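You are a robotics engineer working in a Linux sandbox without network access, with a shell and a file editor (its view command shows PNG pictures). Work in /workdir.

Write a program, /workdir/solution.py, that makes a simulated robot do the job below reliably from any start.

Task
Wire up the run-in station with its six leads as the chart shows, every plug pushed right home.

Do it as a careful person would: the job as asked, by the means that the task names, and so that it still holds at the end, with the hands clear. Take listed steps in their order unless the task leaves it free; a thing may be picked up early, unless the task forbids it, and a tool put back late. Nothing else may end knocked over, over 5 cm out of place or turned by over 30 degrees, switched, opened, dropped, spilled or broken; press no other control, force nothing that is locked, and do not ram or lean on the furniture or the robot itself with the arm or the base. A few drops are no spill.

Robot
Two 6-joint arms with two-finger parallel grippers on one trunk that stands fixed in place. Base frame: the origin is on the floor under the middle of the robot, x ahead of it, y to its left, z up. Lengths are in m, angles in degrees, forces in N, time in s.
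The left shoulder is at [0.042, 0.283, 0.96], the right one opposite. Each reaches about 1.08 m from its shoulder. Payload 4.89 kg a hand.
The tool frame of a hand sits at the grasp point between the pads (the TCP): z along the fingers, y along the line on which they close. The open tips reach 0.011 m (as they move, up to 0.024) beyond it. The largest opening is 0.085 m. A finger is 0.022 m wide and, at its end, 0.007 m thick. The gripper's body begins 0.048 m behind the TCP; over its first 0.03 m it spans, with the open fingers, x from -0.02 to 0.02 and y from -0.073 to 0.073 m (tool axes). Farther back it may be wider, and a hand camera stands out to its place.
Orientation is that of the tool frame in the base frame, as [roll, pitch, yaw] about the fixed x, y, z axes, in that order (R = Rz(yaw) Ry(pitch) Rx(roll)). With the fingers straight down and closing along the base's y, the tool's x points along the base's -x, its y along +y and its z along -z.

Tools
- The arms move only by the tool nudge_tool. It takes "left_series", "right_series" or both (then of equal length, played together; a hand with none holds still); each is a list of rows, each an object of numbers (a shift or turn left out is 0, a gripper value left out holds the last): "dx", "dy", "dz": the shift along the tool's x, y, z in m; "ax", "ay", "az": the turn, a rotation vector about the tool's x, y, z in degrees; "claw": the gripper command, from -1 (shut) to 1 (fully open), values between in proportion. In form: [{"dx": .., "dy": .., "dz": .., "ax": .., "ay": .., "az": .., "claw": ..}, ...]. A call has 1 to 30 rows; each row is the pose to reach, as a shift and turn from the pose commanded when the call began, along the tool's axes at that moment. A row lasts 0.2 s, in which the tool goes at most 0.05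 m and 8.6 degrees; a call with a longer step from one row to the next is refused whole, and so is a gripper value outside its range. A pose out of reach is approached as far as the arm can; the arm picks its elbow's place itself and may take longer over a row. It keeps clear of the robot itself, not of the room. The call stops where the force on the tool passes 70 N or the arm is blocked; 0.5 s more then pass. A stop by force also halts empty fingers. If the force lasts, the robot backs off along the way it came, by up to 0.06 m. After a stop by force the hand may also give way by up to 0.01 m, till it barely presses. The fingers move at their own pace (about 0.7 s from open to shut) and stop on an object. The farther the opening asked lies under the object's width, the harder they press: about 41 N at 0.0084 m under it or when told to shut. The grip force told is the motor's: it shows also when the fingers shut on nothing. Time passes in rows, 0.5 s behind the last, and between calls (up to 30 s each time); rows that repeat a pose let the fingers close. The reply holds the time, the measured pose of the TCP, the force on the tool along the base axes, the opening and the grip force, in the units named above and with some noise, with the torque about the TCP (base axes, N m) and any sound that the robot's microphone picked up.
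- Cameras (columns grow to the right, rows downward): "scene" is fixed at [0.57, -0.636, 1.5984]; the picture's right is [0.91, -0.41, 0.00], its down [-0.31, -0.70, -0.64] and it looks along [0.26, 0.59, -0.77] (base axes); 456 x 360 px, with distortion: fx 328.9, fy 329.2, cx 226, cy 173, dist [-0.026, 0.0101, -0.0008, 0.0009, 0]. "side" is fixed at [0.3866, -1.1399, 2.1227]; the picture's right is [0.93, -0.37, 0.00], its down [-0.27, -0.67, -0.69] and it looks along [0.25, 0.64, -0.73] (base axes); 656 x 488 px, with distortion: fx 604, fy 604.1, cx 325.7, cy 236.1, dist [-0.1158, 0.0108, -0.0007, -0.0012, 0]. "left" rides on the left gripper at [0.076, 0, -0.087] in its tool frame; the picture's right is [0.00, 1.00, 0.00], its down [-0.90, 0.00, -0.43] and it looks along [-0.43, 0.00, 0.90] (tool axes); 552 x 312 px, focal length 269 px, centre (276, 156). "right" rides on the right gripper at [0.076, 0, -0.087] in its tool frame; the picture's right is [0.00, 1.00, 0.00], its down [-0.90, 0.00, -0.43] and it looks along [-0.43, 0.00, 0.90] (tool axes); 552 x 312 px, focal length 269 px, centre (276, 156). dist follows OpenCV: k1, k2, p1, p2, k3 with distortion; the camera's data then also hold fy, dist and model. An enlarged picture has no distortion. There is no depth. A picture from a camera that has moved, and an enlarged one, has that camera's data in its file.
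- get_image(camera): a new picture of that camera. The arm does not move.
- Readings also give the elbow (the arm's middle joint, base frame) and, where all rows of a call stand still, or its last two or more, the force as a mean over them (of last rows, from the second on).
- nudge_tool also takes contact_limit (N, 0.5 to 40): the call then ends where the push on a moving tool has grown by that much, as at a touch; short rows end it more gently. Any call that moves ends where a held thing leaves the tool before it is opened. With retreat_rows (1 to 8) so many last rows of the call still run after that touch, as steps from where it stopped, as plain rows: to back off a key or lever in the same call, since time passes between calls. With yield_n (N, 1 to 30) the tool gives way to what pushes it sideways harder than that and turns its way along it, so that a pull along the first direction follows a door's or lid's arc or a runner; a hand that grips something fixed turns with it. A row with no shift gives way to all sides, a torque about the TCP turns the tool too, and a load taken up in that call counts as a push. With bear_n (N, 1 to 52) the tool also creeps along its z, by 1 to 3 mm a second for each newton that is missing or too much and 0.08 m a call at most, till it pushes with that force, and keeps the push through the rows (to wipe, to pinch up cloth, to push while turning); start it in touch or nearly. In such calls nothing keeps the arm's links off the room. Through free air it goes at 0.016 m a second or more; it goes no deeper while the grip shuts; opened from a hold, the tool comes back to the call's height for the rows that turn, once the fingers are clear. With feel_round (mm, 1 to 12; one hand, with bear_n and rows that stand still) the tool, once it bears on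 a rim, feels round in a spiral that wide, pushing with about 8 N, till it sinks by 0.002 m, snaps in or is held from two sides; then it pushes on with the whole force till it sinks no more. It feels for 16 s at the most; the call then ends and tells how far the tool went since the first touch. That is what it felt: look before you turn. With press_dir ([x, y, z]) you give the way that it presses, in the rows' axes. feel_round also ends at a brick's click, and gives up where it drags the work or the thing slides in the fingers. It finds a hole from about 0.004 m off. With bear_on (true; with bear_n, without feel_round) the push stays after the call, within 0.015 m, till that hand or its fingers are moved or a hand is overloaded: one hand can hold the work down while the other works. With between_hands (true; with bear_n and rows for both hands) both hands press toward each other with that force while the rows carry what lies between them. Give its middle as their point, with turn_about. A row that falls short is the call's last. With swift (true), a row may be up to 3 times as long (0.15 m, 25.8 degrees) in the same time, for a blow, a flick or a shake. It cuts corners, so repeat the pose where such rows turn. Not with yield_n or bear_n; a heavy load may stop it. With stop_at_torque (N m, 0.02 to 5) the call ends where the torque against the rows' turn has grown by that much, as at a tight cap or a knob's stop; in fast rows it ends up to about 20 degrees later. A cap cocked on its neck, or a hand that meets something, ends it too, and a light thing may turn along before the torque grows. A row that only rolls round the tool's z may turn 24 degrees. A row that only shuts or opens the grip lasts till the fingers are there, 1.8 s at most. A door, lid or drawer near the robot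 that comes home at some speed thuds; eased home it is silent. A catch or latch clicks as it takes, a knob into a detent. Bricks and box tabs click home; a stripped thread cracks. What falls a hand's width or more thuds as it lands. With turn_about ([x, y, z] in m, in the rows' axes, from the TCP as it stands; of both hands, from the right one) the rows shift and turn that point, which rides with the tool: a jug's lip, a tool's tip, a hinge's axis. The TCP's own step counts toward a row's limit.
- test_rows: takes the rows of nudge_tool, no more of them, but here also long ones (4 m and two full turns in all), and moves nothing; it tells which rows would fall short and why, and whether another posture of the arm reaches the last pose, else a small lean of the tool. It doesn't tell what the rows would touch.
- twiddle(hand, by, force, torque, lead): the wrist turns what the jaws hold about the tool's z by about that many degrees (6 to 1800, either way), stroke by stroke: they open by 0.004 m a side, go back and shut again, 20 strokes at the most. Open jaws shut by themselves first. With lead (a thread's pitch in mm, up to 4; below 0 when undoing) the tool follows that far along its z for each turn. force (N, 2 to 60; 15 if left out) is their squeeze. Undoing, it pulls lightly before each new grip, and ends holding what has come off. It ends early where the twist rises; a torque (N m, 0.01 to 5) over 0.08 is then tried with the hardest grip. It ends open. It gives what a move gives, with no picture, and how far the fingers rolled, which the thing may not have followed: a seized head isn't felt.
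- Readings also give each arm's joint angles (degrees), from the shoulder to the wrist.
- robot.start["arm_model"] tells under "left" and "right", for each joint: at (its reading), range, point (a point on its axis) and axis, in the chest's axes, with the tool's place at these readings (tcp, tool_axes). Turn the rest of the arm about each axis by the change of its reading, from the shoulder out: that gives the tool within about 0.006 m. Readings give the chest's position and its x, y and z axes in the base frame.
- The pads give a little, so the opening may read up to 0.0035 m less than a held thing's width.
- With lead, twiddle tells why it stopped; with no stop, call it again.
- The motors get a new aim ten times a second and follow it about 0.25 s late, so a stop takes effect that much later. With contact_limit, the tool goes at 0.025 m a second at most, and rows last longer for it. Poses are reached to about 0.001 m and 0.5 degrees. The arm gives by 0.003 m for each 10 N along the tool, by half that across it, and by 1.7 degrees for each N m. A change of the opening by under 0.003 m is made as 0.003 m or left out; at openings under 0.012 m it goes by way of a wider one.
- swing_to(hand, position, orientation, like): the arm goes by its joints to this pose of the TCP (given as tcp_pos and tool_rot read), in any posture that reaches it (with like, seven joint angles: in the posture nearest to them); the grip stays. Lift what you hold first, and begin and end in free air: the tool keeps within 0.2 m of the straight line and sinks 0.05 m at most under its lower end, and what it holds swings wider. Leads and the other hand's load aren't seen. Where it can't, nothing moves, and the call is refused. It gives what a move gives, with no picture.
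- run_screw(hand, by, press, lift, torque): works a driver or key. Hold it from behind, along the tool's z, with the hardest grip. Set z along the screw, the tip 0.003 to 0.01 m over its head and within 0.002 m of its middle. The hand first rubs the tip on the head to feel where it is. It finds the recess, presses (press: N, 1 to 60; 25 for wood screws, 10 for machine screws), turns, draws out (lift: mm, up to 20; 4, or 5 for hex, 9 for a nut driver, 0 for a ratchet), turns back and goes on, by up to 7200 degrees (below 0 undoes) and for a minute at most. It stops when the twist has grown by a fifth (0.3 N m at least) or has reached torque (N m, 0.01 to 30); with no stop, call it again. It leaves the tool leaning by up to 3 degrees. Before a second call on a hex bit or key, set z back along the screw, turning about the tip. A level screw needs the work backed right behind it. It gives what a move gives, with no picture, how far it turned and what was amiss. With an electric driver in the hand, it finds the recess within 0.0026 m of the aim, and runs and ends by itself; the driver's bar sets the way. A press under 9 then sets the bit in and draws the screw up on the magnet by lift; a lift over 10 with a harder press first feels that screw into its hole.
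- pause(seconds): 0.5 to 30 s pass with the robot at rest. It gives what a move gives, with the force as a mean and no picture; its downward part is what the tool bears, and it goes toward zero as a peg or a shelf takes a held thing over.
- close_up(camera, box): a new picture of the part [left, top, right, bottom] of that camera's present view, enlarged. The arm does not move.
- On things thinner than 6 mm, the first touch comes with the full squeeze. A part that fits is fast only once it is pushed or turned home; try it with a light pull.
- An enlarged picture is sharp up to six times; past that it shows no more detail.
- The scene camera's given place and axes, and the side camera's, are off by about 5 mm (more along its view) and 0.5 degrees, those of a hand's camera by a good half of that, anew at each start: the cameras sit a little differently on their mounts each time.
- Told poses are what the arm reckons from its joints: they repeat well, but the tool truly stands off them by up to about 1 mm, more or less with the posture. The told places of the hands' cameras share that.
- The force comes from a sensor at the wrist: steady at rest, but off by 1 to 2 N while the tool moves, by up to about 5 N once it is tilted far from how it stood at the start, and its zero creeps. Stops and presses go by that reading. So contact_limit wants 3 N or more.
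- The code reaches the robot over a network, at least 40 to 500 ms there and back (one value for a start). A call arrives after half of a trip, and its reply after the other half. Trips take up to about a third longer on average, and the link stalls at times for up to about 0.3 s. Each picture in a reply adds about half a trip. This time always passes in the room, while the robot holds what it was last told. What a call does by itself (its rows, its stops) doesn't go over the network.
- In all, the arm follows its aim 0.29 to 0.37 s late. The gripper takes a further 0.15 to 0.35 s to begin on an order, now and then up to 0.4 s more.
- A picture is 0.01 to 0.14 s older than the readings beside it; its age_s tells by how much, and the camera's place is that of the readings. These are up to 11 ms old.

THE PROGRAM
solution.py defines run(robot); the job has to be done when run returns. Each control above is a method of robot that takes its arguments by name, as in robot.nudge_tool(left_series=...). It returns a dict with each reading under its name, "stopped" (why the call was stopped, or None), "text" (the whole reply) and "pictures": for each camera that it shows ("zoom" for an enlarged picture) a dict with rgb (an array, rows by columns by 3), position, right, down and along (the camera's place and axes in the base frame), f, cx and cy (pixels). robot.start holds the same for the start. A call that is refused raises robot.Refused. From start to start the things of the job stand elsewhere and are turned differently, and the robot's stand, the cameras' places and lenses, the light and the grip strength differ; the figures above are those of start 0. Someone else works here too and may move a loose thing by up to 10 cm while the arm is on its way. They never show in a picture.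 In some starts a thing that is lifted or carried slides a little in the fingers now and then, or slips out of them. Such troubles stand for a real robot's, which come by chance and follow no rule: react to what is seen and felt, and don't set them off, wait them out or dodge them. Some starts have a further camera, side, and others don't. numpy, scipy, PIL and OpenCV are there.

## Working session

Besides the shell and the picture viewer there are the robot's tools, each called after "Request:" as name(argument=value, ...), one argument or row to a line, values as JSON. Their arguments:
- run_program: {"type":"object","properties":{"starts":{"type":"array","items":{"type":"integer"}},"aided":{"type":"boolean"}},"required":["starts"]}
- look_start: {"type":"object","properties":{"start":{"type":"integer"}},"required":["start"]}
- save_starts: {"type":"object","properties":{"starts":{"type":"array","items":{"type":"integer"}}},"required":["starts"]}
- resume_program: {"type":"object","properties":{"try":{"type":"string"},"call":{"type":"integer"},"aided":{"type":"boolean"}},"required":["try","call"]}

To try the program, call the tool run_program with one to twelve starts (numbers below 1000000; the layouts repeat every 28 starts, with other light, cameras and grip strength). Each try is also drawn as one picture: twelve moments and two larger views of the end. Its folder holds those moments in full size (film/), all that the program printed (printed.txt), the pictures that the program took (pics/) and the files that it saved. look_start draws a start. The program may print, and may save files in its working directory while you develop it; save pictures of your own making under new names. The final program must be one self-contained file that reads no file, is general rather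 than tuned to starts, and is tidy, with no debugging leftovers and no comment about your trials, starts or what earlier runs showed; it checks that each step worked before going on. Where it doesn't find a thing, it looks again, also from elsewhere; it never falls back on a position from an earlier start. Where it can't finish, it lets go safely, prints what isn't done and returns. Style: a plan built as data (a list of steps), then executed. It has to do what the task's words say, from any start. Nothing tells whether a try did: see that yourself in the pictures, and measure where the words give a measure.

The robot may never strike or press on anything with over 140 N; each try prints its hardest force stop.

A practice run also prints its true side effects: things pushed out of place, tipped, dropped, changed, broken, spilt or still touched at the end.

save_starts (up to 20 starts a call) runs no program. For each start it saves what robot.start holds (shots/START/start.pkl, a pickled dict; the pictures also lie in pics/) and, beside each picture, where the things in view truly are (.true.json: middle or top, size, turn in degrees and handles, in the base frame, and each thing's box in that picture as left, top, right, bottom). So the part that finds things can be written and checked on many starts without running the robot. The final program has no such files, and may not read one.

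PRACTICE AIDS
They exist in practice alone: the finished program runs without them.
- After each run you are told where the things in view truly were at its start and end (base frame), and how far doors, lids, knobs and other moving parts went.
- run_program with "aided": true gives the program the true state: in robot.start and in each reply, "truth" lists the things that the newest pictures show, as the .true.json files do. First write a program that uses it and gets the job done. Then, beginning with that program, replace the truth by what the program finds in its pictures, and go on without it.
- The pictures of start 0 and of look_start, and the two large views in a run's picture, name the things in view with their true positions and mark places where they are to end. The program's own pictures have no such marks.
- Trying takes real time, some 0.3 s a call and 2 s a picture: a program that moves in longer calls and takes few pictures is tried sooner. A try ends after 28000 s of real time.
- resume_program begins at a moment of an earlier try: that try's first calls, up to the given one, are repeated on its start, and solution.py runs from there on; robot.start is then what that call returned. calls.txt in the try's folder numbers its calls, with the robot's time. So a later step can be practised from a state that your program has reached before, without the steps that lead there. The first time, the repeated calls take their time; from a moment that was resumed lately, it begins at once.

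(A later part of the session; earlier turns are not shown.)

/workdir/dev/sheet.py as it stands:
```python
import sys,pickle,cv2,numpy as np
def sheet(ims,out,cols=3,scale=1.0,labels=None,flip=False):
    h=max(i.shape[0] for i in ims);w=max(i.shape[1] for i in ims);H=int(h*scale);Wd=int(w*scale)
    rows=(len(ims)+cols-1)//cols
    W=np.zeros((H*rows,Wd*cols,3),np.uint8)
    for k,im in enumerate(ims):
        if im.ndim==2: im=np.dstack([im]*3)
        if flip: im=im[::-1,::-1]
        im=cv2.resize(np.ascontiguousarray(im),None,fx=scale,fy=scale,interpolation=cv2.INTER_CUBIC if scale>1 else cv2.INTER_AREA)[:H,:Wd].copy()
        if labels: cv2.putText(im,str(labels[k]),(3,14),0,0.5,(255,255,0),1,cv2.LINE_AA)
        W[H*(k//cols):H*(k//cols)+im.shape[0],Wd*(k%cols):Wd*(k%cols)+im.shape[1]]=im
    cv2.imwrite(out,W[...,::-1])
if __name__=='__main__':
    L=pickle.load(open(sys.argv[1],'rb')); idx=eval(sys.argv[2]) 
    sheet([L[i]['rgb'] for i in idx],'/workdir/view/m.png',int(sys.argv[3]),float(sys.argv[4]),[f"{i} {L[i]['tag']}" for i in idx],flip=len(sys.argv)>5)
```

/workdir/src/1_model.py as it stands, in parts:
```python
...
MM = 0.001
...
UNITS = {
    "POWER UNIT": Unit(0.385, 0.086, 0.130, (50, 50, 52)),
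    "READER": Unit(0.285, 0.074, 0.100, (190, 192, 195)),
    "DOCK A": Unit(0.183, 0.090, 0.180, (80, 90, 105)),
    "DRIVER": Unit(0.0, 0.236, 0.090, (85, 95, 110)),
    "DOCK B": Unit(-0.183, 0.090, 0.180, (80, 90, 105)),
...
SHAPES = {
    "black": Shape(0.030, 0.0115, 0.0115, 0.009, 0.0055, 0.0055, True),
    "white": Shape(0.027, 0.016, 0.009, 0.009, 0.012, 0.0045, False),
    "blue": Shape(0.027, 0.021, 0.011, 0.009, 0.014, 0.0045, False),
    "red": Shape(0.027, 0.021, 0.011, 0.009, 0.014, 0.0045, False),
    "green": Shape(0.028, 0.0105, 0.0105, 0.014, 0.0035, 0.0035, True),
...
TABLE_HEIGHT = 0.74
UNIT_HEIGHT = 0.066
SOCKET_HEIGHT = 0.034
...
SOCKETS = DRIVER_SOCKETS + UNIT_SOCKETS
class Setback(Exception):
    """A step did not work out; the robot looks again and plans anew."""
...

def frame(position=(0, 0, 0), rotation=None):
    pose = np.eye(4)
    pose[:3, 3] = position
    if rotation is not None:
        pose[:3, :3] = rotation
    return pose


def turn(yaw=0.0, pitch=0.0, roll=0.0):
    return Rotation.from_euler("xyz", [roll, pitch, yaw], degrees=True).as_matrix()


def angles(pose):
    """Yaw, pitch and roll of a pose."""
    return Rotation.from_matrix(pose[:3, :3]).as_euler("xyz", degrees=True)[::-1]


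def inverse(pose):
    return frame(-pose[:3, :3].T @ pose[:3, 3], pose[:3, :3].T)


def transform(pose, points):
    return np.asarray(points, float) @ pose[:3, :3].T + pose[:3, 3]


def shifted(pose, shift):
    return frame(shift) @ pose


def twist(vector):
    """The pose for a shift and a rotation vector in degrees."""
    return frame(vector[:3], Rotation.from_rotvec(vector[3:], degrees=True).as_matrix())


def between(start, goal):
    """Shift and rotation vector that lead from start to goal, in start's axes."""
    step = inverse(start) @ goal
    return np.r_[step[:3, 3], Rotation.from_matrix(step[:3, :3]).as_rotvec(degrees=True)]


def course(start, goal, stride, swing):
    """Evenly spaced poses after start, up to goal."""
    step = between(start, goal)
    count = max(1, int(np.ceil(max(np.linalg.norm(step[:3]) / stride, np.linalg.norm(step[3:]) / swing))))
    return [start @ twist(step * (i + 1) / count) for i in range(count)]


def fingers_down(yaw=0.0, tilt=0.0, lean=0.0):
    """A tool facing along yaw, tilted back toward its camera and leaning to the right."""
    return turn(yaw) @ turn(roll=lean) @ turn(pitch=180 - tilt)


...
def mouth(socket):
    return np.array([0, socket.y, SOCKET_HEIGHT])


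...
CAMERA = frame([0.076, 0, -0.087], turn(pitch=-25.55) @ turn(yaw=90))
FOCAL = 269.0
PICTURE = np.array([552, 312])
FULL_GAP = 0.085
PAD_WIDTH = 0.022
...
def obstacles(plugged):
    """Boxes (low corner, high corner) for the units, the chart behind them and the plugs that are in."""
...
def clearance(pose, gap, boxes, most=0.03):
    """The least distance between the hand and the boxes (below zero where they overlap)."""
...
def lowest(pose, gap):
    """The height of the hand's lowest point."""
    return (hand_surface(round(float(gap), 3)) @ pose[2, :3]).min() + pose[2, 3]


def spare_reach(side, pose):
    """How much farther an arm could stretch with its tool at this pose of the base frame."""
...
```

```bash
cd /workdir && cat > src/2_station.py <<'E'


# -------------------------------------------------------------------- pictures

class View:
    """A picture with the pose of its camera (axes: right, down, along)."""

    def __init__(self, picture):
        self.rgb = np.ascontiguousarray(picture["rgb"], np.uint8)
        self.focal = picture["f"]
        self.centre = np.array([picture["cx"], picture["cy"]]) - 0.5
        axes = np.array([picture["right"], picture["down"], picture["along"]]).T
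        self.told = frame(picture["position"], Rotation.from_matrix(axes).as_matrix())
        self.pose = self.told

    def project(self, points):
        local = transform(inverse(self.pose), points)
        return self.centre + self.focal * local[..., :2] / np.maximum(local[..., 2:], MM)

    def shows(self, point, margin=0):
        pixel = self.project(point)
        return bool(np.all(pixel > margin) and np.all(pixel < np.array(self.rgb.shape[1::-1]) - margin))

    def flatten(self, sheet, image=None):
        """Resample the picture (or an image of its size) onto a sheet; what is not seen is zero."""
        rotation, position = self.pose[:3, :3], self.pose[:3, 3]
        lens = np.array([[self.focal, 0, self.centre[0]], [0, self.focal, self.centre[1]], [0, 0, 1]])
        warp = lens @ rotation.T @ np.c_[sheet.across, sheet.down, sheet.origin - position]
        return cv2.warpPerspective(self.rgb if image is None else image, warp, sheet.size,
                                   flags=cv2.INTER_LINEAR | cv2.WARP_INVERSE_MAP)


class Sheet:
    """A grid of pixels on a plane in space, about a middle point."""

    def __init__(self, middle, across, down, extent, step):
        self.step = step
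        self.size = tuple(2 * int(round(side / 2 / step)) + 1 for side in extent)
        self.across, self.down = np.multiply(across, step), np.multiply(down, step)
        self.origin = np.asarray(middle) - self.across * (self.size[0] // 2) - self.down * (self.size[1] // 2)

    def point(self, column, row):
        return self.origin + np.multiply.outer(column, self.across) + np.multiply.outer(row, self.down)

    def points(self):
        return self.point(*np.meshgrid(np.arange(self.size[0]), np.arange(self.size[1])))

    def pixel(self, points):
        return (np.asarray(points) - self.origin) @ np.c_[self.across, self.down] / self.step ** 2


def level_sheet(middle, extent, step, yaw=0.0):
    """A level sheet as the robot would see it from above: rows run toward the robot."""
    axes = turn(yaw)
    return Sheet(middle, -axes[:, 1], -axes[:, 0], extent, step)


def fill(image, pixels, value):
    """Paint the convex hull of some pixel positions."""
    hull = cv2.convexHull(np.int32(np.round(np.clip(pixels, -20000, 20000) * 16)))
    cv2.fillConvexPoly(image, hull, value, cv2.LINE_8, 4)


def blur(image, sigma):
    return cv2.GaussianBlur(image, (0, 0), sigma)


def best_match(image, template):
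    """Score and place (column, row) of the template's middle where it fits the image best."""
    scores = cv2.matchTemplate(image, template, cv2.TM_CCOEFF_NORMED)
    row, column = np.unravel_index(scores.argmax(), scores.shape)
    place = np.array([column, row], float) + (np.array(template.shape[1::-1]) - 1) / 2
    if not (0 < row < scores.shape[0] - 1 and 0 < column < scores.shape[1] - 1):
        return 0.0, place
    for axis, (a, b, c) in enumerate((scores[row, column - 1:column + 2], scores[row - 1:row + 2, column])):
        place[axis] += 0.5 * (a - c) / min(a - 2 * b + c, -1e-9)
    return float(scores[row, column]), place


# ------------------------------------------------ the station and its sockets

def station_picture(sheet, camera):
    """How the row of units looks from a camera's place, flattened at the height of their tops."""
    image = np.full(sheet.size[::-1] + (3,), (185, 158, 122), np.uint8)

    def top(y, width, near, far):
        return np.array(list(product((near, far), (y - width / 2, y + width / 2), (UNIT_HEIGHT,))))

    for unit in UNITS.values():
        foot = camera + (top(unit.y, unit.width, 0, unit.depth) * [1, 1, 0] - camera) * (1 - UNIT_HEIGHT / camera[2])
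        outline = np.vstack([foot, top(unit.y, unit.width, 0, unit.depth)])
        fill(image, sheet.pixel(outline), tuple(0.7 * c for c in unit.colour))
    for unit in UNITS.values():
        fill(image, sheet.pixel(top(unit.y, unit.width, 0, unit.depth)), unit.colour)
    fill(image, sheet.pixel(top(UNITS["READER"].y, 0.056, 0.037, 0.092)), (105, 45, 45))
    for dock in ("DOCK A", "DOCK B"):
        fill(image, sheet.pixel(top(UNITS[dock].y, 0.074, 0.018, 0.178)), (25, 25, 30))
    return image


def tones(image):
    """Brightness and warmth of an image, with the unseen parts made neutral."""
    logs = np.log(image.astype(np.float32) + 20)
    both = np.dstack([logs.mean(-1), 2 * (logs[..., 0] - logs[..., 2])])
    seen = cv2.erode(image.max(-1), np.ones((3, 3))) > 0
    if seen.any():
        both[~seen] = both[seen].mean(0)
    return blur(both, 1)


def find_station(view, bearing):
    """Score and rough pose of the station in a picture from high above (base frame)."""
    def search(middle, extent, step, yaws, camera):
        model = level_sheet([0.06, 0, UNIT_HEIGHT], (0.92, 0.24), step)
        template = tones(station_picture(model, camera))
        results = []
        for yaw in yaws:
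            sheet = level_sheet(middle, extent, step, yaw)
            score, place = best_match(tones(view.flatten(sheet)), template)
            results.append((score, frame(sheet.point(*place), turn(yaw)) @ frame([-0.06, 0, -UNIT_HEIGHT])))
        return max(results, key=lambda result: result[0])

    ahead = turn(bearing) @ [0.85, 0, TABLE_HEIGHT + UNIT_HEIGHT]
    _, pose = search(ahead, (1.9, 0.9), 0.006, bearing + np.arange(-36, 37, 3), np.array([-0.27, 0, 0.6]))
    return search(transform(pose, [0.06, 0, UNIT_HEIGHT]), (1.0, 0.32), 0.002,
                  angles(pose)[0] + np.arange(-3, 3.1, 0.5), transform(inverse(pose), view.pose[:3, 3]))


@lru_cache(None)
def socket_template(socket, step):
    """A socket shows as a dark plate in a thin metal rim."""
    shape = SHAPES[socket.lead]
    half = np.array([shape.tip_width, shape.tip_height]) / 2 + 0.00085
    sheet = Sheet(np.zeros(3), [1, 0, 0], [0, 1, 0], 2 * half + 0.004, step)
    offsets = np.abs(sheet.points()[..., :2])
    out = np.linalg.norm(offsets, axis=-1) - half[0] if shape.round else (offsets - half).max(-1)
    shades = [0.15, 0.65, 0.65, 1] if socket.pale else [0.15, 1, 1, 0.35]
    return blur(np.interp(out / MM, [-0.4, -0.2, 0.2, 0.4], shades).astype(np.float32), 0.25 * MM / step)


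def find_socket(view, socket, span):
    """Where a socket shows on the plane of the fronts, within span of its place; else None."""
    step = 0.2 * MM
    template = socket_template(socket, step)
    sheet = Sheet(mouth(socket), [0, -1, 0], [0, 0, -1], np.array(template.shape[::-1]) * step + 2 * span, step)
    score, place = best_match(view.flatten(sheet).mean(-1, dtype=np.float32), template)
    point = sheet.point(*place)
    return point if score > 0.68 and view.shows(point, 10) else None


def find_pads(view):
    """The upper ends of the open pads' grey sides: (place in the tool frame, pixel) for each one found."""
    step = 0.25 * MM
    template = np.zeros((72, 38), np.float32)
    template[16:, 8:30] = 1
    marks = []
    for sign in (-1, 1):
        mark = np.array([PAD_WIDTH / 2, sign * 0.0463, -0.0215])
        sheet = Sheet(mark, [0, 1, 0], [0, 0, 1], (0.034, 0.050), step)
        score, place = best_match(view.flatten(sheet).mean(-1, dtype=np.float32), blur(template, 1.5))
        if score > 0.7:
            marks.append((mark, view.project(sheet.point(*place))))
    return marks


def adjust(station, sightings, pads):
    """Fit the station's pose and the camera's error on its mount to sightings (view, point, pixel).

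    Returns both, and how far each sighting of a socket is left off.
    """
    def solution(x):
        return station @ twist(np.r_[x[:3], 0, 0, x[3]]), twist(x[4:])

    def miss(view, local, pixel):
        return local[:2] - (pixel - view.centre) / view.focal * local[2]

    def misses(x):
        pose, mount = solution(x)
        return np.array([miss(view, transform(inverse(view.told @ mount) @ pose, point), pixel)
                         for view, point, pixel in sightings]
                        + [miss(view, transform(inverse(CAMERA @ mount), point), pixel)
                           for view, point, pixel in pads])

    def residuals(x):
        return np.r_[misses(x).ravel() / 0.0003, x[:4] / [0.03, 0.03, 0.01, 3], x[4:] / np.repeat([0.003, 0.3], 3)]

    x = least_squares(residuals, np.zeros(10), loss="soft_l1", x_scale=np.repeat([MM, 0.1, MM, 0.1], [3, 1, 3, 3])).x
    return (*solution(x), np.linalg.norm(misses(x)[:len(sightings)], axis=1))
E
cat > dev/t2.py <<'E'
import pickle,time
exec(open('/workdir/src/1_model.py').read()+open('/workdir/src/2_station.py').read())
np.set_printoptions(precision=2,suppress=True,linewidth=150)
for s in (0,33,62,14):
    L=pickle.load(open(f'/workdir/runs/010_start{s}/log.pkl','rb'))
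    for o in (0,11):
        t=time.time(); sc,st=find_station(View(L[o]),0); t1=time.time()-t
        v=View(L[o+3]); v.pose=CAMERA; pads=[(v,a,b) for a,b in find_pads(v)]
        views=[View(p) for p in L[o+5:o+10]]; mount=np.eye(4); st0=st
        for span in (.016,.004):
            S=[]
            for v in views:
                v.pose=inverse(st)@v.told@mount
                for k in SOCKETS:
                    if v.shows(mouth(k)):
                        q=find_socket(v,k,span)
                        if q is not None: S.append((v,mouth(k),v.project(q)))
            st,mount,e=adjust(st,S,pads)
        print(s,o,round(sc,2),st0[:3,3]*1e3,angles(st0)[:1],'->',st[:3,3]*1e3,angles(st)[:1],between(np.eye(4),mount)*[1e3,1e3,1e3,1,1,1],len(pads),len(S),np.percentile(e*1e3,[50,100]),round(t1,1),round(time.time()-t,1))
E
python dev/t2.py
```

```text
0 0 0.8 [895.76 -45.24 740.  ] [0.5] -> [888.98 -50.67 738.97] [-0.07] [-2.82 -0.64 -0.66  0.16 -0.22  0.39] 2 24 [0.19 0.4 ] 0.4 0.6
0 11 0.82 [889.81 -47.78 740.  ] [0.5] -> [889.19 -49.29 739.11] [-0.02] [-1.29  0.36 -3.01  0.27  0.06  0.34] 2 24 [0.11 0.24] 0.4 0.6
33 0 0.79 [841.97   1.53 740.  ] [0.5] -> [839.2   -0.32 738.37] [-0.07] [-0.68 -0.78 -3.15  0.07 -0.04  0.35] 2 25 [0.11 0.27] 0.4 0.6
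33 11 0.77 [839.66  -0.26 740.  ] [0.5] -> [839.06   0.29 739.23] [0.02] [-0.62  0.91  1.25  0.2   0.15  0.03] 2 23 [0.07 0.18] 0.6 0.8
62 0 0.84 [834.76  94.16 740.  ] [0.5] -> [838.12  99.48 736.87] [-0.] [ 2.01 -1.06  3.5  -0.01  0.15  0.2 ] 2 25 [0.1 0.6] 0.4 0.7
62 11 0.76 [839.28 102.79 740.  ] [0.5] -> [838.6  100.94 739.37] [-0.01] [-1.38 -2.09  0.36  0.11  0.08  0.13] 2 24 [0.13 0.34] 0.4 0.6
14 0 0.71 [ 883.41 -150.52  740.  ] [0.] -> [ 888.72 -150.11  736.97] [0.02] [ 0.66  2.66  1.03 -0.1   0.1   0.05] 2 22 [0.17 0.27] 0.4 0.6
14 11 0.82 [ 892.46 -149.6   740.  ] [0.] -> [ 888.18 -149.59  738.89] [0.05] [ 2.77 -4.65  3.15 -0.16 -0.05 -0.26] 2 22 [0.12 0.32] 0.4 0.6
```

```bash
cd /workdir && cat > src/4_hands.py <<'E'


# ------------------------------------------------------------------- the robot

def aimed_at(point, yaw, tilt, elevation, distance):
    """The tool pose from which the hand's camera sees a point from this far and this high."""
    rotation = fingers_down(yaw, tilt)
    eye = np.asarray(point) - distance * turn(yaw, elevation)[:, 0]
    return frame(eye - rotation @ CAMERA[:3, 3], rotation)


class Hand:
    """One arm with its gripper and camera. Its poses and forces are in the station's frame."""

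    def __init__(self, cell, side):
        self.cell, self.side = cell, side
        self.sign = 1 if side == "left" else -1
        self.station = np.eye(4)
        self.mount = np.eye(4)
        self.parked = False

    def reading(self, name):
        return self.cell.reply[f"{self.side}_{name}"]

    @property
    def pose(self):
        return inverse(self.station) @ frame(self.reading("tcp_pos"), turn(*self.reading("tool_rot")[::-1]))

    @property
    def force(self):
        return np.array(self.reading("ft_force")) @ self.station[:3, :3]

    @property
    def gap(self):
        return self.reading("finger_gap")

    def spare(self, pose):
        return spare_reach(self.side, self.station @ pose)

    def nudge(self, poses, gap=None, **options):
        """Run through poses, one a row. Returns why the robot stopped early, if it did."""
        self.parked = False
        for first in range(0, len(poses), 30):
            start = self.pose if first == 0 else poses[first - 1]
            rows = [dict(zip(("dx", "dy", "dz", "ax", "ay", "az"), between(start, pose).tolist()))
                    for pose in poses[first:first + 30]]
            if gap is not None:
                for row in rows:
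                    row["claw"] = float(np.clip(2 * gap / FULL_GAP - 1, -1, 1))
            stopped = self.cell.call("nudge_tool", **{self.side + "_series": rows}, **options)["stopped"]
            if stopped:
                return stopped
        return None

    def move(self, *goals, stride=0.045, settle=1, **options):
        poses = [self.pose]
        for goal in goals:
            poses += course(poses[-1], goal, stride, 8)
        return self.nudge(poses[1:] + poses[-1:] * settle, **options)

    def shift(self, shift, **options):
        return self.move(shifted(self.pose, shift), **options)

    def set_gap(self, gap):
        self.nudge([self.pose] * 4, gap=gap)

    def route(self, goal, gap):
        """Waypoints of a way to goal that keeps clear of the station and above the leads."""
        start, boxes = self.pose, obstacles(self.cell.plugged)
        margin = min(0.012, clearance(start, gap, boxes), clearance(goal, gap, boxes)) - 2 * MM
        floor = min(0.06, lowest(start, gap), lowest(goal, gap)) - 6 * MM
        spare = min(0.005, self.spare(start), self.spare(goal)) - 2 * MM

        def raised(pose, height, back):
            return shifted(pose, [min(0, back - pose[0, 3]), 0, max(0, height - pose[2, 3])])

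        routes = [[goal]]
        for height, back in ((0.10, 1), (0.10, -0.10), (0.16, 1), (0.24, 1), (0.16, -0.12), (0.28, -0.18)):
            routes.append([raised(start, height, 1), raised(start, height, back),
                           raised(goal, height, back), raised(goal, height, 1), goal])
        for route in routes[1:]:
            middle = frame((route[1][:3, 3] + route[2][:3, 3]) / 2, fingers_down(0, 10))
            routes.append(route[:2] + [middle] + route[2:])
        for route in routes:
            legs = [(a, b) for a, b in zip([start] + route, route) if not np.allclose(a, b)]
            poses = [pose for a, b in legs for pose in course(a, b, 0.015, 6)]
            if (all(self.spare(pose) > spare and lowest(pose, gap) > floor for pose in poses)
                    and all(clearance(pose, gap, boxes, 0.012) > margin for pose in poses)):
                return [b for _, b in legs] or [goal]
        raise Setback(f"no free way for the {self.side} hand")

    def travel(self, goal, gap=None, **options):
        self.cell.make_room(self)
        stopped = self.move(*self.route(goal, max(self.gap, gap or 0)), gap=gap, **options)
        left = between(self.pose, goal)
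        if stopped or np.linalg.norm(left[:3]) > 0.012 or np.linalg.norm(left[3:]) > 4:
            raise Setback(f"the {self.side} hand did not arrive ({stopped})")

    def park(self):
        if not self.parked:
            rest = inverse(self.station) @ frame([0.48, 0.5 * self.sign, 1.14], fingers_down())
            self.move(*(self.route(rest, self.gap) if self.cell.located else [rest]), settle=0)
            self.parked = True

    def picture(self, point=None, zoom=1.0):
        """A picture from the hand's camera, enlarged about a point if one is given."""
        if point is None:
            view = View(self.cell.call("get_image", camera=self.side)["pictures"][self.side])
        else:
            local = transform(inverse(self.pose @ CAMERA @ self.mount), point)
            half = PICTURE / 2 / zoom
            middle = np.clip(PICTURE / 2 + FOCAL * local[:2] / local[2], half, PICTURE - half)
            box = np.clip(np.r_[middle - half, middle + half], 0, np.tile(PICTURE, 2))
            view = View(self.cell.call("close_up", camera=self.side, box=box.tolist())["pictures"]["zoom"])
        view.pose = inverse(self.station) @ view.told @ self.mount
        view.tool, view.gap = inverse(self.station) @ view.told @ inverse(CAMERA), self.gap
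        return view


class Cell:
    """The robot and what it knows of the job."""

    def __init__(self, robot):
        self.robot = robot
        self.reply = dict(robot.start)
        self.sounds = []
        self.both = [Hand(self, "left"), Hand(self, "right")]
        self.hands = []
        self.located = False
        self.plugged = set()

    def call(self, tool, **arguments):
        try:
            reply = getattr(self.robot, tool)(**arguments)
        except self.robot.Refused as refusal:
            raise Setback(f"{tool} was refused: {refusal}") from refusal
        self.reply.update(reply)
        self.sounds += [line for line in reply["text"].splitlines() if line.startswith("heard")]
        return reply

    def make_room(self, hand):
        for other in self.both:
            if other is not hand:
                other.park()

    def look(self, point, stances, zoom):
        """Picture a point from the first stance (yaw, tilt, elevation, distance) that a hand can take."""
        boxes = obstacles(self.plugged)
        for stance in stances:
            pose = aimed_at(point, *stance)
            able = [hand for hand in self.hands if hand.spare(pose) > 0.01]
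            if able and clearance(pose, FULL_GAP, boxes) > 0.015:
                hand = min(able, key=lambda hand: (hand.parked, -hand.spare(pose)))
                hand.travel(pose, gap=FULL_GAP)
                return hand.picture(point, zoom)
        return None
E
cat > src/5_setup.py <<'E'


# ------------------------------------------------------------- getting set up

# From where to look for the station: hand, place of the TCP (base frame), bearing.
LOOKOUTS = [(0, (0.64, 0.12), 0), (1, (0.64, -0.12), 0), (1, (0.45, -0.42), -45), (0, (0.45, 0.42), 45),
            (1, (0.50, -0.15), -15), (0, (0.50, 0.15), 15), (1, (0.15, -0.75), -85), (0, (0.15, 0.75), 85)]
# Views of the sockets for the left hand (mirrored for the right): y, yaw, tilt, elevation, distance.
SOCKET_VIEWS = [(0, 0, 35, 35, 0.25), (0, -25, 35, 35, 0.26), (0, 15, 20, 50, 0.24),
                (0.15, 0, 15, 40, 0.22), (0.31, 0, 35, 35, 0.27), (-0.28, -25, 35, 35, 0.27)]


def calibrate(hand):
    """Fit the station's pose, as this arm reckons it, to the sockets. Returns whether that worked."""
    views, pads = [], []
    for y, yaw, *stance in SOCKET_VIEWS:
        point = [0, y * hand.sign, SOCKET_HEIGHT]
        pose = aimed_at(point, yaw * hand.sign, *stance)
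        if hand.spare(pose) < 0.01:
            continue
        hand.travel(pose, gap=FULL_GAP)
        views.append(hand.picture(point, 2))
        if len(pads) < 2:
            own = hand.picture(transform(pose, [0.011, 0, -0.012]), 1.35)
            own.pose = CAMERA
            pads = [(own, point, pixel) for point, pixel in find_pads(own)]
        for span in (0.017, 0.005):
            sightings = []
            for view in views:
                view.pose = inverse(hand.station) @ view.told @ hand.mount
                found = [(socket, find_socket(view, socket, span)) for socket in SOCKETS if view.shows(mouth(socket))]
                sightings += [(view, mouth(socket), view.project(at)) for socket, at in found if at is not None]
            if len(sightings) < 3:
                return False
            hand.station, hand.mount, misses = adjust(hand.station, sightings, pads)
    return len(views) >= 3 and np.sum(misses < MM) >= 10


def locate_station(cell):
    """Find the station from high above, then by its sockets with every hand that reaches it."""
    for index, place, bearing in LOOKOUTS:
        scout = cell.both[index]
        cell.make_room(scout)
        cell.located = False
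        for hand in cell.both:
            hand.station = np.eye(4)
        scout.move(frame([*place, 1.26], fingers_down(bearing, 7)), gap=FULL_GAP)
        score, station = find_station(scout.picture(), bearing)
        if score < 0.55:
            continue
        cell.located = True
        for hand in sorted(cell.both, key=lambda hand: hand is not scout):
            hand.station = station
        for hand in sorted(cell.both, key=lambda hand: hand is not scout):
            hand.station = station
            if calibrate(hand):
                cell.hands.append(hand)
                station = hand.station
        if cell.hands:
            return
    raise Setback("the station was not found")
E
cat > dev/hook.py <<'E'


# ---- development logging (not part of the final program)
import pickle as _pickle, sys as _sys, time as _time
_LOG = open('views.pkl', 'wb')
_picture = Hand.picture
def _logged(self, point=None, zoom=1.0):
    view = _picture(self, point, zoom)
    f = _sys._getframe(1); names = []
    while f is not None and len(names) < 3: names.append(f.f_code.co_name); f = f.f_back
    truth = [dict(t, pose=inverse(self.station) @ frame(t['centre'], turn(t['yaw'] + 90))) for t in self.cell.reply.get('truth') or [] if 'plug' in t['name']]
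    d = dict(view.__dict__, rgb=cv2.imencode('.png', view.rgb)[1], tag='<'.join(names), side=self.side, truth=truth, point=point,
             station=self.station, mount=self.mount, clock=self.cell.reply['clock'], plugged=[s.name for s in self.cell.plugged], call=_N[0])
    _pickle.dump(d, _LOG); _LOG.flush(); view.index = _N[1]; _N[1] += 1
    return view
Hand.picture = _logged
_N = [0, 0]
_call = Cell.call
_CALLS = open('moves.txt', 'w')
def _counted(self, tool, **a):
    r = _call(self, tool, **a); _N[0] += 1
    if tool not in ('close_up', 'get_image'):
        h = self.both[int('right_series' in a)]; p = h.pose
        f = _sys._getframe(1); names = []
        while f is not None and len(names) < 2:
            if f.f_code.co_name not in ('nudge', 'move', 'shift'): names.append(f.f_code.co_name)
            f = f.f_back
        extra = [l[:90] for l in r['text'].split('\n') if not l.startswith(('left', 'right', 'chest', 'clock'))]
        print(_N[0], r['clock'], h.side[0], '<'.join(names), np.round(p[:3, 3] * 1e3, 1), np.round(angles(p @ inverse(frame(rotation=fingers_down()))), 1), 'F', np.round(h.force, 1), 'g', round(h.gap * 1e3, 1), h.reading('gripper_force'), *extra, file=_CALLS, flush=True)
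    return r
Cell.call = _counted
np.set_printoptions(precision=1, suppress=True, linewidth=200)
_NOTES = open('notes.txt', 'w')
def note(*a): print(_N[0], f'v{_N[1]}', *a, file=_NOTES, flush=True)
E
cat > dev/collect.py <<'E'
def run(robot):
    t0=_time.time(); cell=Cell(robot)
    locate_station(cell)
    for h in cell.hands: note(h.side, h.station[:3,3]*1e3, angles(h.station)[0].round(2), between(np.eye(4),h.mount)*[1e3,1e3,1e3,10,10,10])
    T=[]
    for y in (-0.34,0,0.34):
        cell.look([-0.12,y,0],[(0,-8,82,0.43),(0,0,75,0.42),(0,10,65,0.42)],1.4)
        for t in cell.reply['truth']:
            if 'plug' in t['name'] and all(np.linalg.norm(np.subtract(t['centre'],o))>0.004 for o in T): T.append(t['centre'])
    T=sorted((transform(inverse(cell.hands[0].station),c) for c in T),key=lambda c:-c[0])
    for c in sorted(T[:4]+T[-2:],key=lambda c:-c[1]):
        for s in (1,-1):
            cell.look(c,[(s*y,t,e,d) for d in (0.24,0.29) for y,t,e in ((55,0,68),(40,10,62),(20,15,58))],2)
    print('real',round(_time.time()-t0),'cpu',round(_time.process_time()))
E
cat src/1_model.py src/2_station.py src/4_hands.py src/5_setup.py dev/hook.py dev/collect.py > solution.py
```

```text
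(no output)
```

Request:
run_program(
  starts=[30,31],
  aided=true,
)

```text
start 30: the program ran to its end; ended at 110 s after 56 calls; force stops 0; side effects: none; picture: runs/013_start30/film.png
truly, at the start (base frame, m): black station lead middle [0.571, -0.418, 0.743]; black lead plug middle [0.772, -0.246, 0.746], turned -52.0 degrees; black lead plug middle [0.366, -0.585, 0.746], turned 126.0 degrees; white station lead middle [0.684, -0.324, 0.743]; white lead plug middle [0.903, -0.175, 0.744], turned -56.0 degrees; white lead plug middle [0.454, -0.454, 0.744], turned 116.0 degrees; blue station lead middle [0.527, -0.641, 0.743]; blue lead plug middle [0.71, -0.45, 0.745], turned -49.0 degrees; blue lead plug middle [0.332, -0.821, 0.745], turned 131.0 degrees; red station lead middle [0.62, -0.464, 0.743]; red lead plug middle [0.823, -0.293, 0.745], turned -50.0 degrees; red lead plug middle [0.418, -0.636, 0.745], turned 130.0 degrees; green station lead middle [0.444, -0.684, 0.743]; green lead plug middle [0.653, -0.518, 0.746], turned -55.0 degrees; green lead plug middle [0.243, -0.861, 0.745], turned 129.0 degrees; yellow station lead middle [0.54, -0.493, 0.743]
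truly, at the end (base frame, m): black station lead middle [0.571, -0.418, 0.743]; black lead plug middle [0.772, -0.246, 0.746], turned -52.0 degrees; black lead plug middle [0.366, -0.585, 0.746], turned 126.0 degrees; white station lead middle [0.684, -0.324, 0.743]; white lead plug middle [0.903, -0.175, 0.744], turned -56.0 degrees; white lead plug middle [0.454, -0.454, 0.744], turned 116.0 degrees; blue station lead middle [0.527, -0.641, 0.743]; blue lead plug middle [0.71, -0.45, 0.745], turned -49.0 degrees; blue lead plug middle [0.332, -0.821, 0.745], turned 131.0 degrees; red station lead middle [0.62, -0.464, 0.743]; red lead plug middle [0.823, -0.293, 0.745], turned -50.0 degrees; red lead plug middle [0.418, -0.636, 0.745], turned 130.0 degrees; green station lead middle [0.444, -0.684, 0.743]; green lead plug middle [0.653, -0.518, 0.746], turned -55.0 degrees; green lead plug middle [0.243, -0.861, 0.745], turned 129.0 degrees; yellow station lead middle [0.54, -0.493, 0.743]
real 63 cpu 3

start 31: the program ran to its end; ended at 125 s after 62 calls; force stops 0; side effects: none; picture: runs/013_start31/film.png
truly, at the start (base frame, m): black station lead middle [0.694, -0.068, 0.744]; black lead plug middle [0.659, 0.194, 0.746], turned 7.0 degrees; black lead plug middle [0.737, -0.329, 0.746], turned -174.0 degrees; white station lead middle [0.683, -0.047, 0.743]; white lead plug middle [0.7, 0.216, 0.744], turned -1.0 degrees; white lead plug middle [0.691, -0.307, 0.744], turned -168.0 degrees; blue station lead middle [0.759, -0.188, 0.743]; blue lead plug middle [0.739, 0.074, 0.746], turned 17.0 degrees; blue lead plug middle [0.75, -0.453, 0.745], turned 179.0 degrees; red station lead middle [0.777, 0.073, 0.743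]; red lead plug middle [0.806, 0.337, 0.745], turned -6.0 degrees; red lead plug middle [0.745, -0.19, 0.745], turned 173.0 degrees; green station lead middle [0.784, -0.114, 0.745]; green lead plug middle [0.711, 0.136, 0.748], turned 35.0 degrees; green lead plug middle [0.8, -0.38, 0.745], turned -179.0 degrees; yellow station lead middle [0.685, -0.189, 0.744]
truly, at the end (base frame, m): black station lead middle [0.694, -0.068, 0.744]; black lead plug middle [0.659, 0.194, 0.746], turned 7.0 degrees; black lead plug middle [0.737, -0.329, 0.746], turned -174.0 degrees; white station lead middle [0.683, -0.047, 0.743]; white lead plug middle [0.7, 0.216, 0.744], turned -1.0 degrees; white lead plug middle [0.691, -0.307, 0.744], turned -168.0 degrees; blue station lead middle [0.759, -0.188, 0.743]; blue lead plug middle [0.739, 0.074, 0.746], turned 17.0 degrees; blue lead plug middle [0.75, -0.453, 0.745], turned 179.0 degrees; red station lead middle [0.777, 0.073, 0.743]; red lead plug middle [0.806, 0.337, 0.745], turned -6.0 degrees; red lead plug middle [0.745, -0.19, 0.745], turned 173.0 degrees; green station lead middle [0.784, -0.114, 0.745]; green lead plug middle [0.711, 0.136, 0.748], turned 35.0 degrees; green lead plug middle [0.8, -0.38, 0.745], turned -179.0 degrees; yellow station lead middle [0.685, -0.189, 0.744]
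real 74 cpu 3
```

```bash
cd /workdir && cat > dev/lib.py <<'E'
import glob,pickle,sys,time,os
sys.path.insert(0,'/workdir/dev')
from sheet import sheet as contact
for _f in sorted(glob.glob('/workdir/src/*.py')): exec(compile(open(_f).read(),_f,'exec'))
np.set_printoptions(precision=1,suppress=True,linewidth=200)
def load(run):
    d=run if run.startswith('/') else sorted(glob.glob(f'/workdir/runs/{run}*'))[-1]
    out=[]
    with open(d+'/views.pkl','rb') as f:
        while True:
            try: x=pickle.load(f)
            except Exception: break
            v=View.__new__(View); v.__dict__.update(x); v.rgb=cv2.imdecode(x['rgb'],1); v.index=len(out); out.append(v)
    return out
def show(ims,cols=3,scale=1.0,labels=None,flip=False): contact(ims,'/workdir/view/m.png',cols,scale,labels,flip)
def showv(V,cols=3,scale=1.0): show([v.rgb for v in V],cols,scale,[f"{v.index} c{v.call} {v.tag.split('<')[0]}" for v in V],True)
if __name__=='__main__':
    V=load(sys.argv[1]); showv([V[i] for i in eval(sys.argv[2]) if i<len(V)],int(sys.argv[3]),float(sys.argv[4]))
E
cat runs/013_start3*/notes.txt; cut -c1-120 runs/013_start30/moves.txt | head -20; python dev/lib.py 013_start30 "range(28)" 4 0.75
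```

```text
25 v12 right [ 627.6 -559.4  738.3] -45.17 [ 1.1 -0.2 12.2  1.  -2.5  2.2]
30 v15 left [ 838.6 -100.   739. ] -0.07 [ 1.6 -1.2  8.2  1.  -4.3  0.1]
30 v15 right [ 838.2 -100.   738.4] 0.01 [-1.7 -2.6 -0.1 -1.2 -0.4  2.2]
1 1.4 r park<make_room [ 480.  -500.  1139.9] [ 0.  -0.1 -0.3] F [ 0.4  0.4 -0.2] g 85.3 0.1
2 3.9 l locate_station<run [ 640.2  119.7 1259.6] [-0.1 -6.8  0.1] F [ 0.4 -0.4 -0.5] g 85.3 0.1
4 7.7 l park<make_room [ 479.2  499.7 1139. ] [-0.  -0.4 -0.4] F [ 0.2 -0.1  0.3] g 85.3 0.0
5 11.0 r locate_station<run [ 639.7 -120.  1261. ] [ 0.2 -7.  -0. ] F [-0.1 -0.4  0.3] g 85.3 0.2
7 14.6 r locate_station<run [ 448.4 -419.  1259.9] [-45.2  -6.9   0.3] F [ 0.  -0.2 -0.3] g 85.3 0.1
9 18.4 r travel<calibrate [-90.8  -1.3 149.9] [ -0.1 -35.1  -0.2] F [ 0.7  0.1 -2.3] g 85.3 0.1
12 21.4 r travel<calibrate [-91.1 -42.3 155.1] [ 25.2 -35.2   0.3] F [ 1.4  1.  -2.4] g 85.3 0.1
14 24.3 r travel<calibrate [-51.4  13.5 162.1] [-15.1 -20.2  -0.3] F [ 0.1 -0.3 -1.1] g 85.3 0.0
16 26.8 r travel<calibrate [ -72.8 -150.3  110.5] [ -0.3 -14.7  -0. ] F [ 0.4  0.8 -0.9] g 85.3 0.1
18 29.4 r travel<calibrate [-107.8 -310.   161.3] [  0.1 -35.2   0.1] F [ 1.1  0.4 -2.4] g 85.3 0.1
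20 33.8 r travel<calibrate [-100.2  233.8  160.2] [ 24.8 -34.8   0.2] F [ 1.1 -0.3 -1.8] g 85.3 0.1
22 37.2 r park<make_room [-146.5  -62.5  402.8] [45.2 -0.5 -0.3] F [-0.6 -0.1  0.3] g 85.3 0.0
23 42.4 l travel<calibrate [-110.   309.5  159.3] [  0.3 -34.7  -0.3] F [ 3.3  1.5 -2. ] g 85.3 0.1
26 48.4 l park<make_room [-852.2  643.   401.6] [45.1 -0.5 -0.2] F [ 0.5 -0.4 -0.4] g 85.3 0.1
27 51.0 r travel<look [-115.7 -339.9  328. ] [0.5 7.8 0.1] F [ 0.1 -0.1  0.7] g 85.3 0.1
29 54.2 r travel<look [-114.9   -0.1  328.8] [-0.4  8.3 -0.2] F [-0.1 -0.4  0.5] g 85.3 0.0
31 57.6 r travel<look [-117.9  340.2  330.2] [0.1 7.8 0.1] F [ 0.1 -0.9  0.9] g 85.3 0.1
33 60.7 r travel<look [-58.8 314.8 142.3] [55.1  0.   0.3] F [-0.1 -0.1  0.5] g 85.3 0.1
35 65.1 r travel<look [-59.3 337.6 142.4] [-55.    0.    0.1] F [ 0.1 -0.8  0.2] g 85.3 0.1
37 69.6 r travel<look [-27.2 124.8 142.8] [55.  -0.2 -0.1] F [-0.3  0.4  0.2] g 85.3 0.1
```

View /workdir/view/m.png

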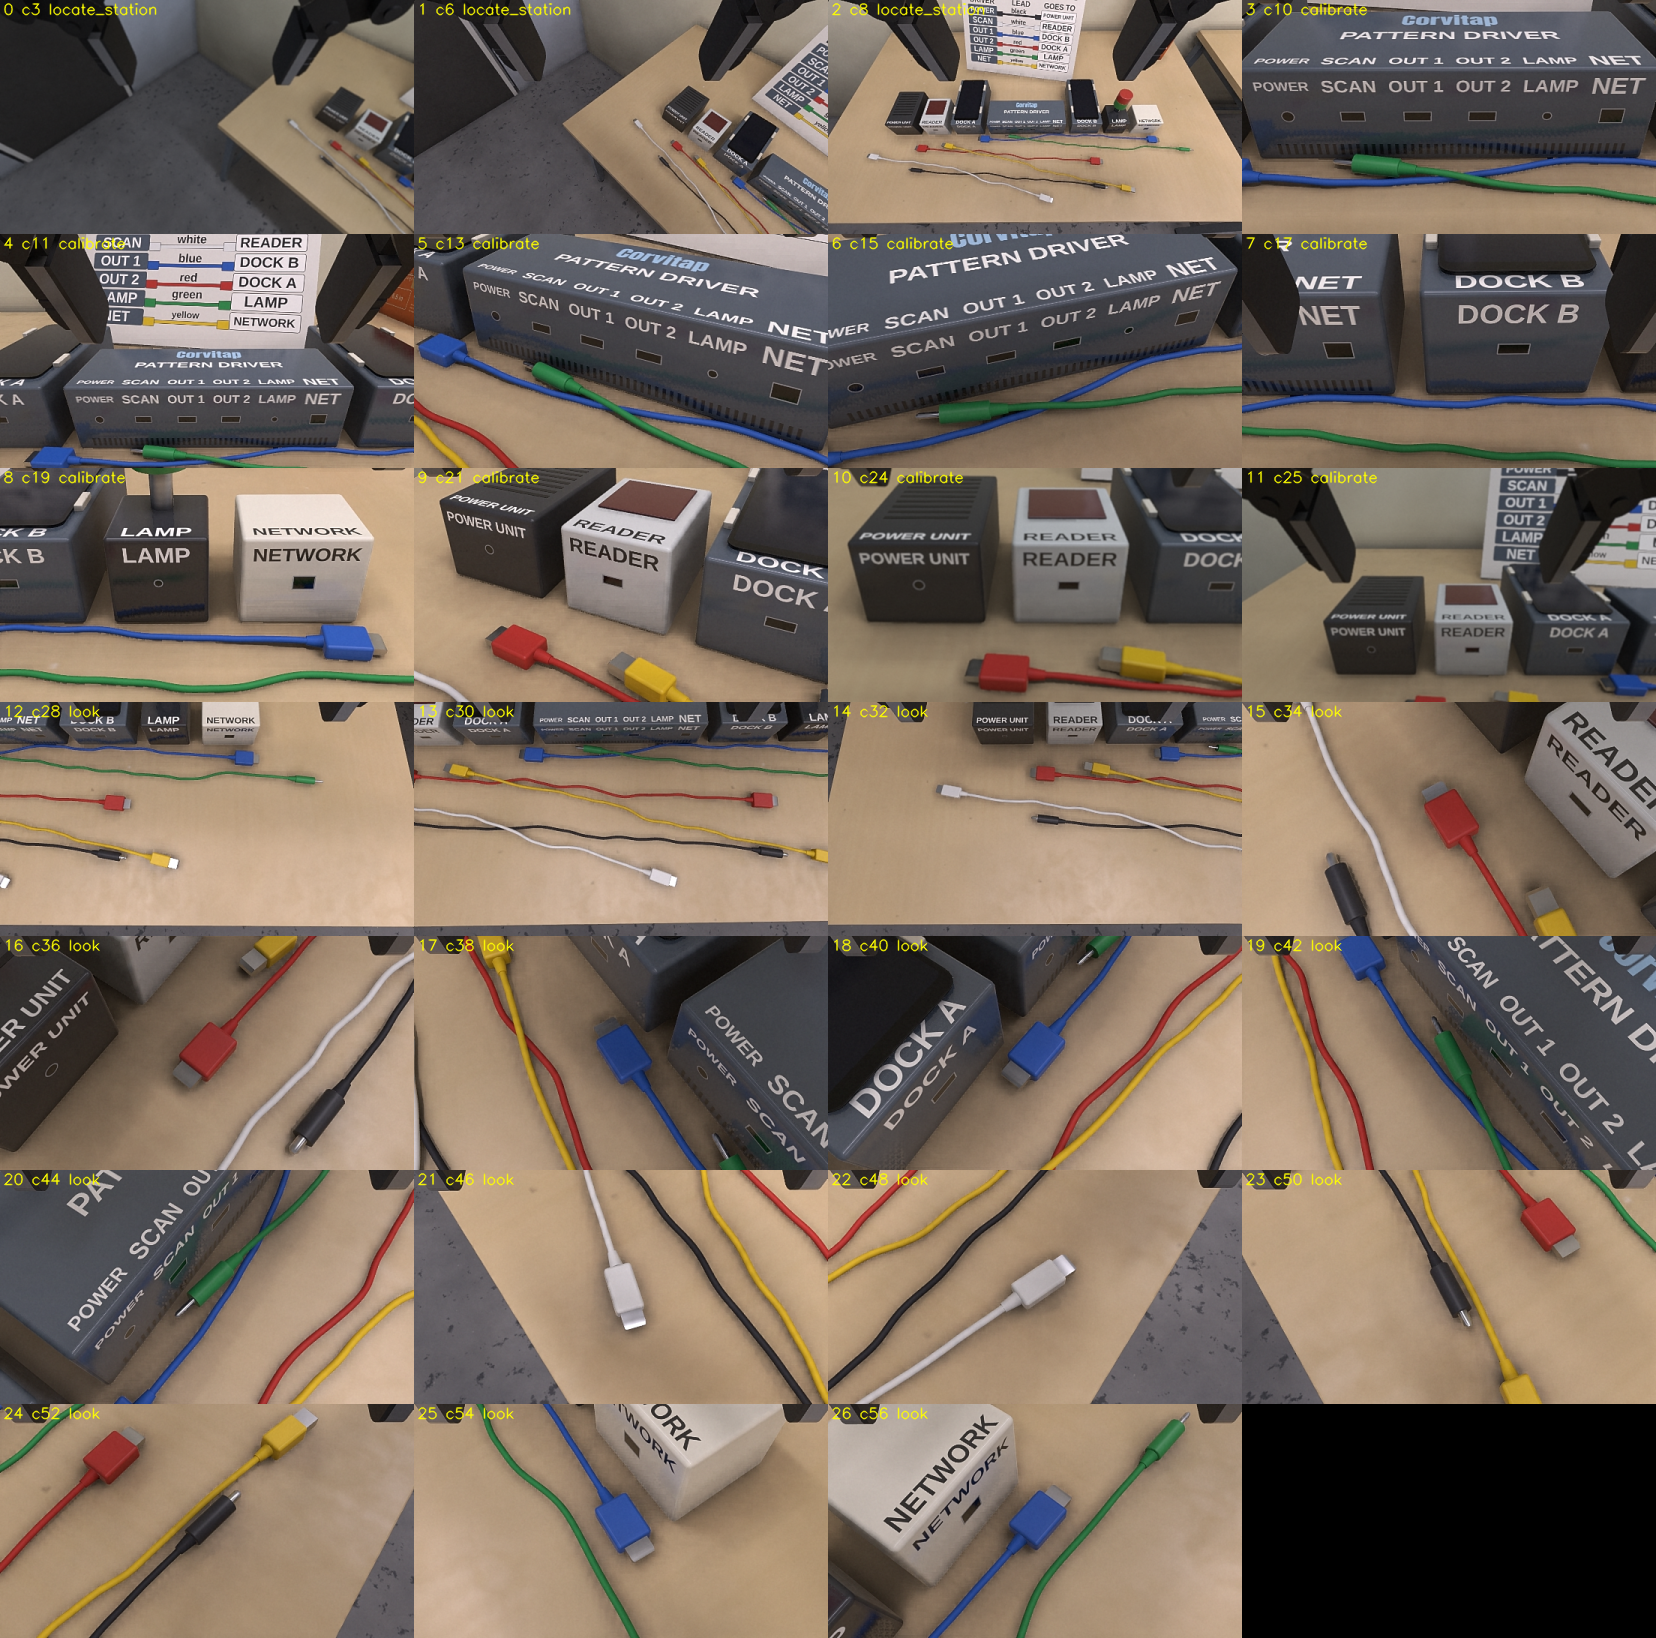

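```bash
cd /workdir && sed -i 's|x\[4:\] / np.repeat(\[0.003, 0.3\], 3)|x[4:] / [0.003, 0.003, 0.007, 0.3, 0.3, 0.3]|' src/2_station.py && python - <<'E'
import re
s=open('/workdir/src/2_station.py').read()
s=s.replace("""        return np.r_[misses(x).ravel() / 0.0003, x[:4] / [0.03, 0.03, 0.01, 3], x[4:] / [0.003, 0.003, 0.007, 0.3, 0.3, 0.3]]
""","""        return np.r_[misses(x).ravel() / 0.0003, x / [0.03, 0.03, 0.01, 3, 0.003, 0.003, 0.007, 0.3, 0.3, 0.3]]
""")
open('/workdir/src/2_station.py','w').write(s)
E
cat src/1_model.py src/2_station.py src/4_hands.py src/5_setup.py dev/hook.py dev/collect.py > solution.py; df -h /workdir | tail -1; du -sh runs/013_start30
```

```text
/dev/vda        252G  1.8G   80G   3% /
18M	runs/013_start30
```

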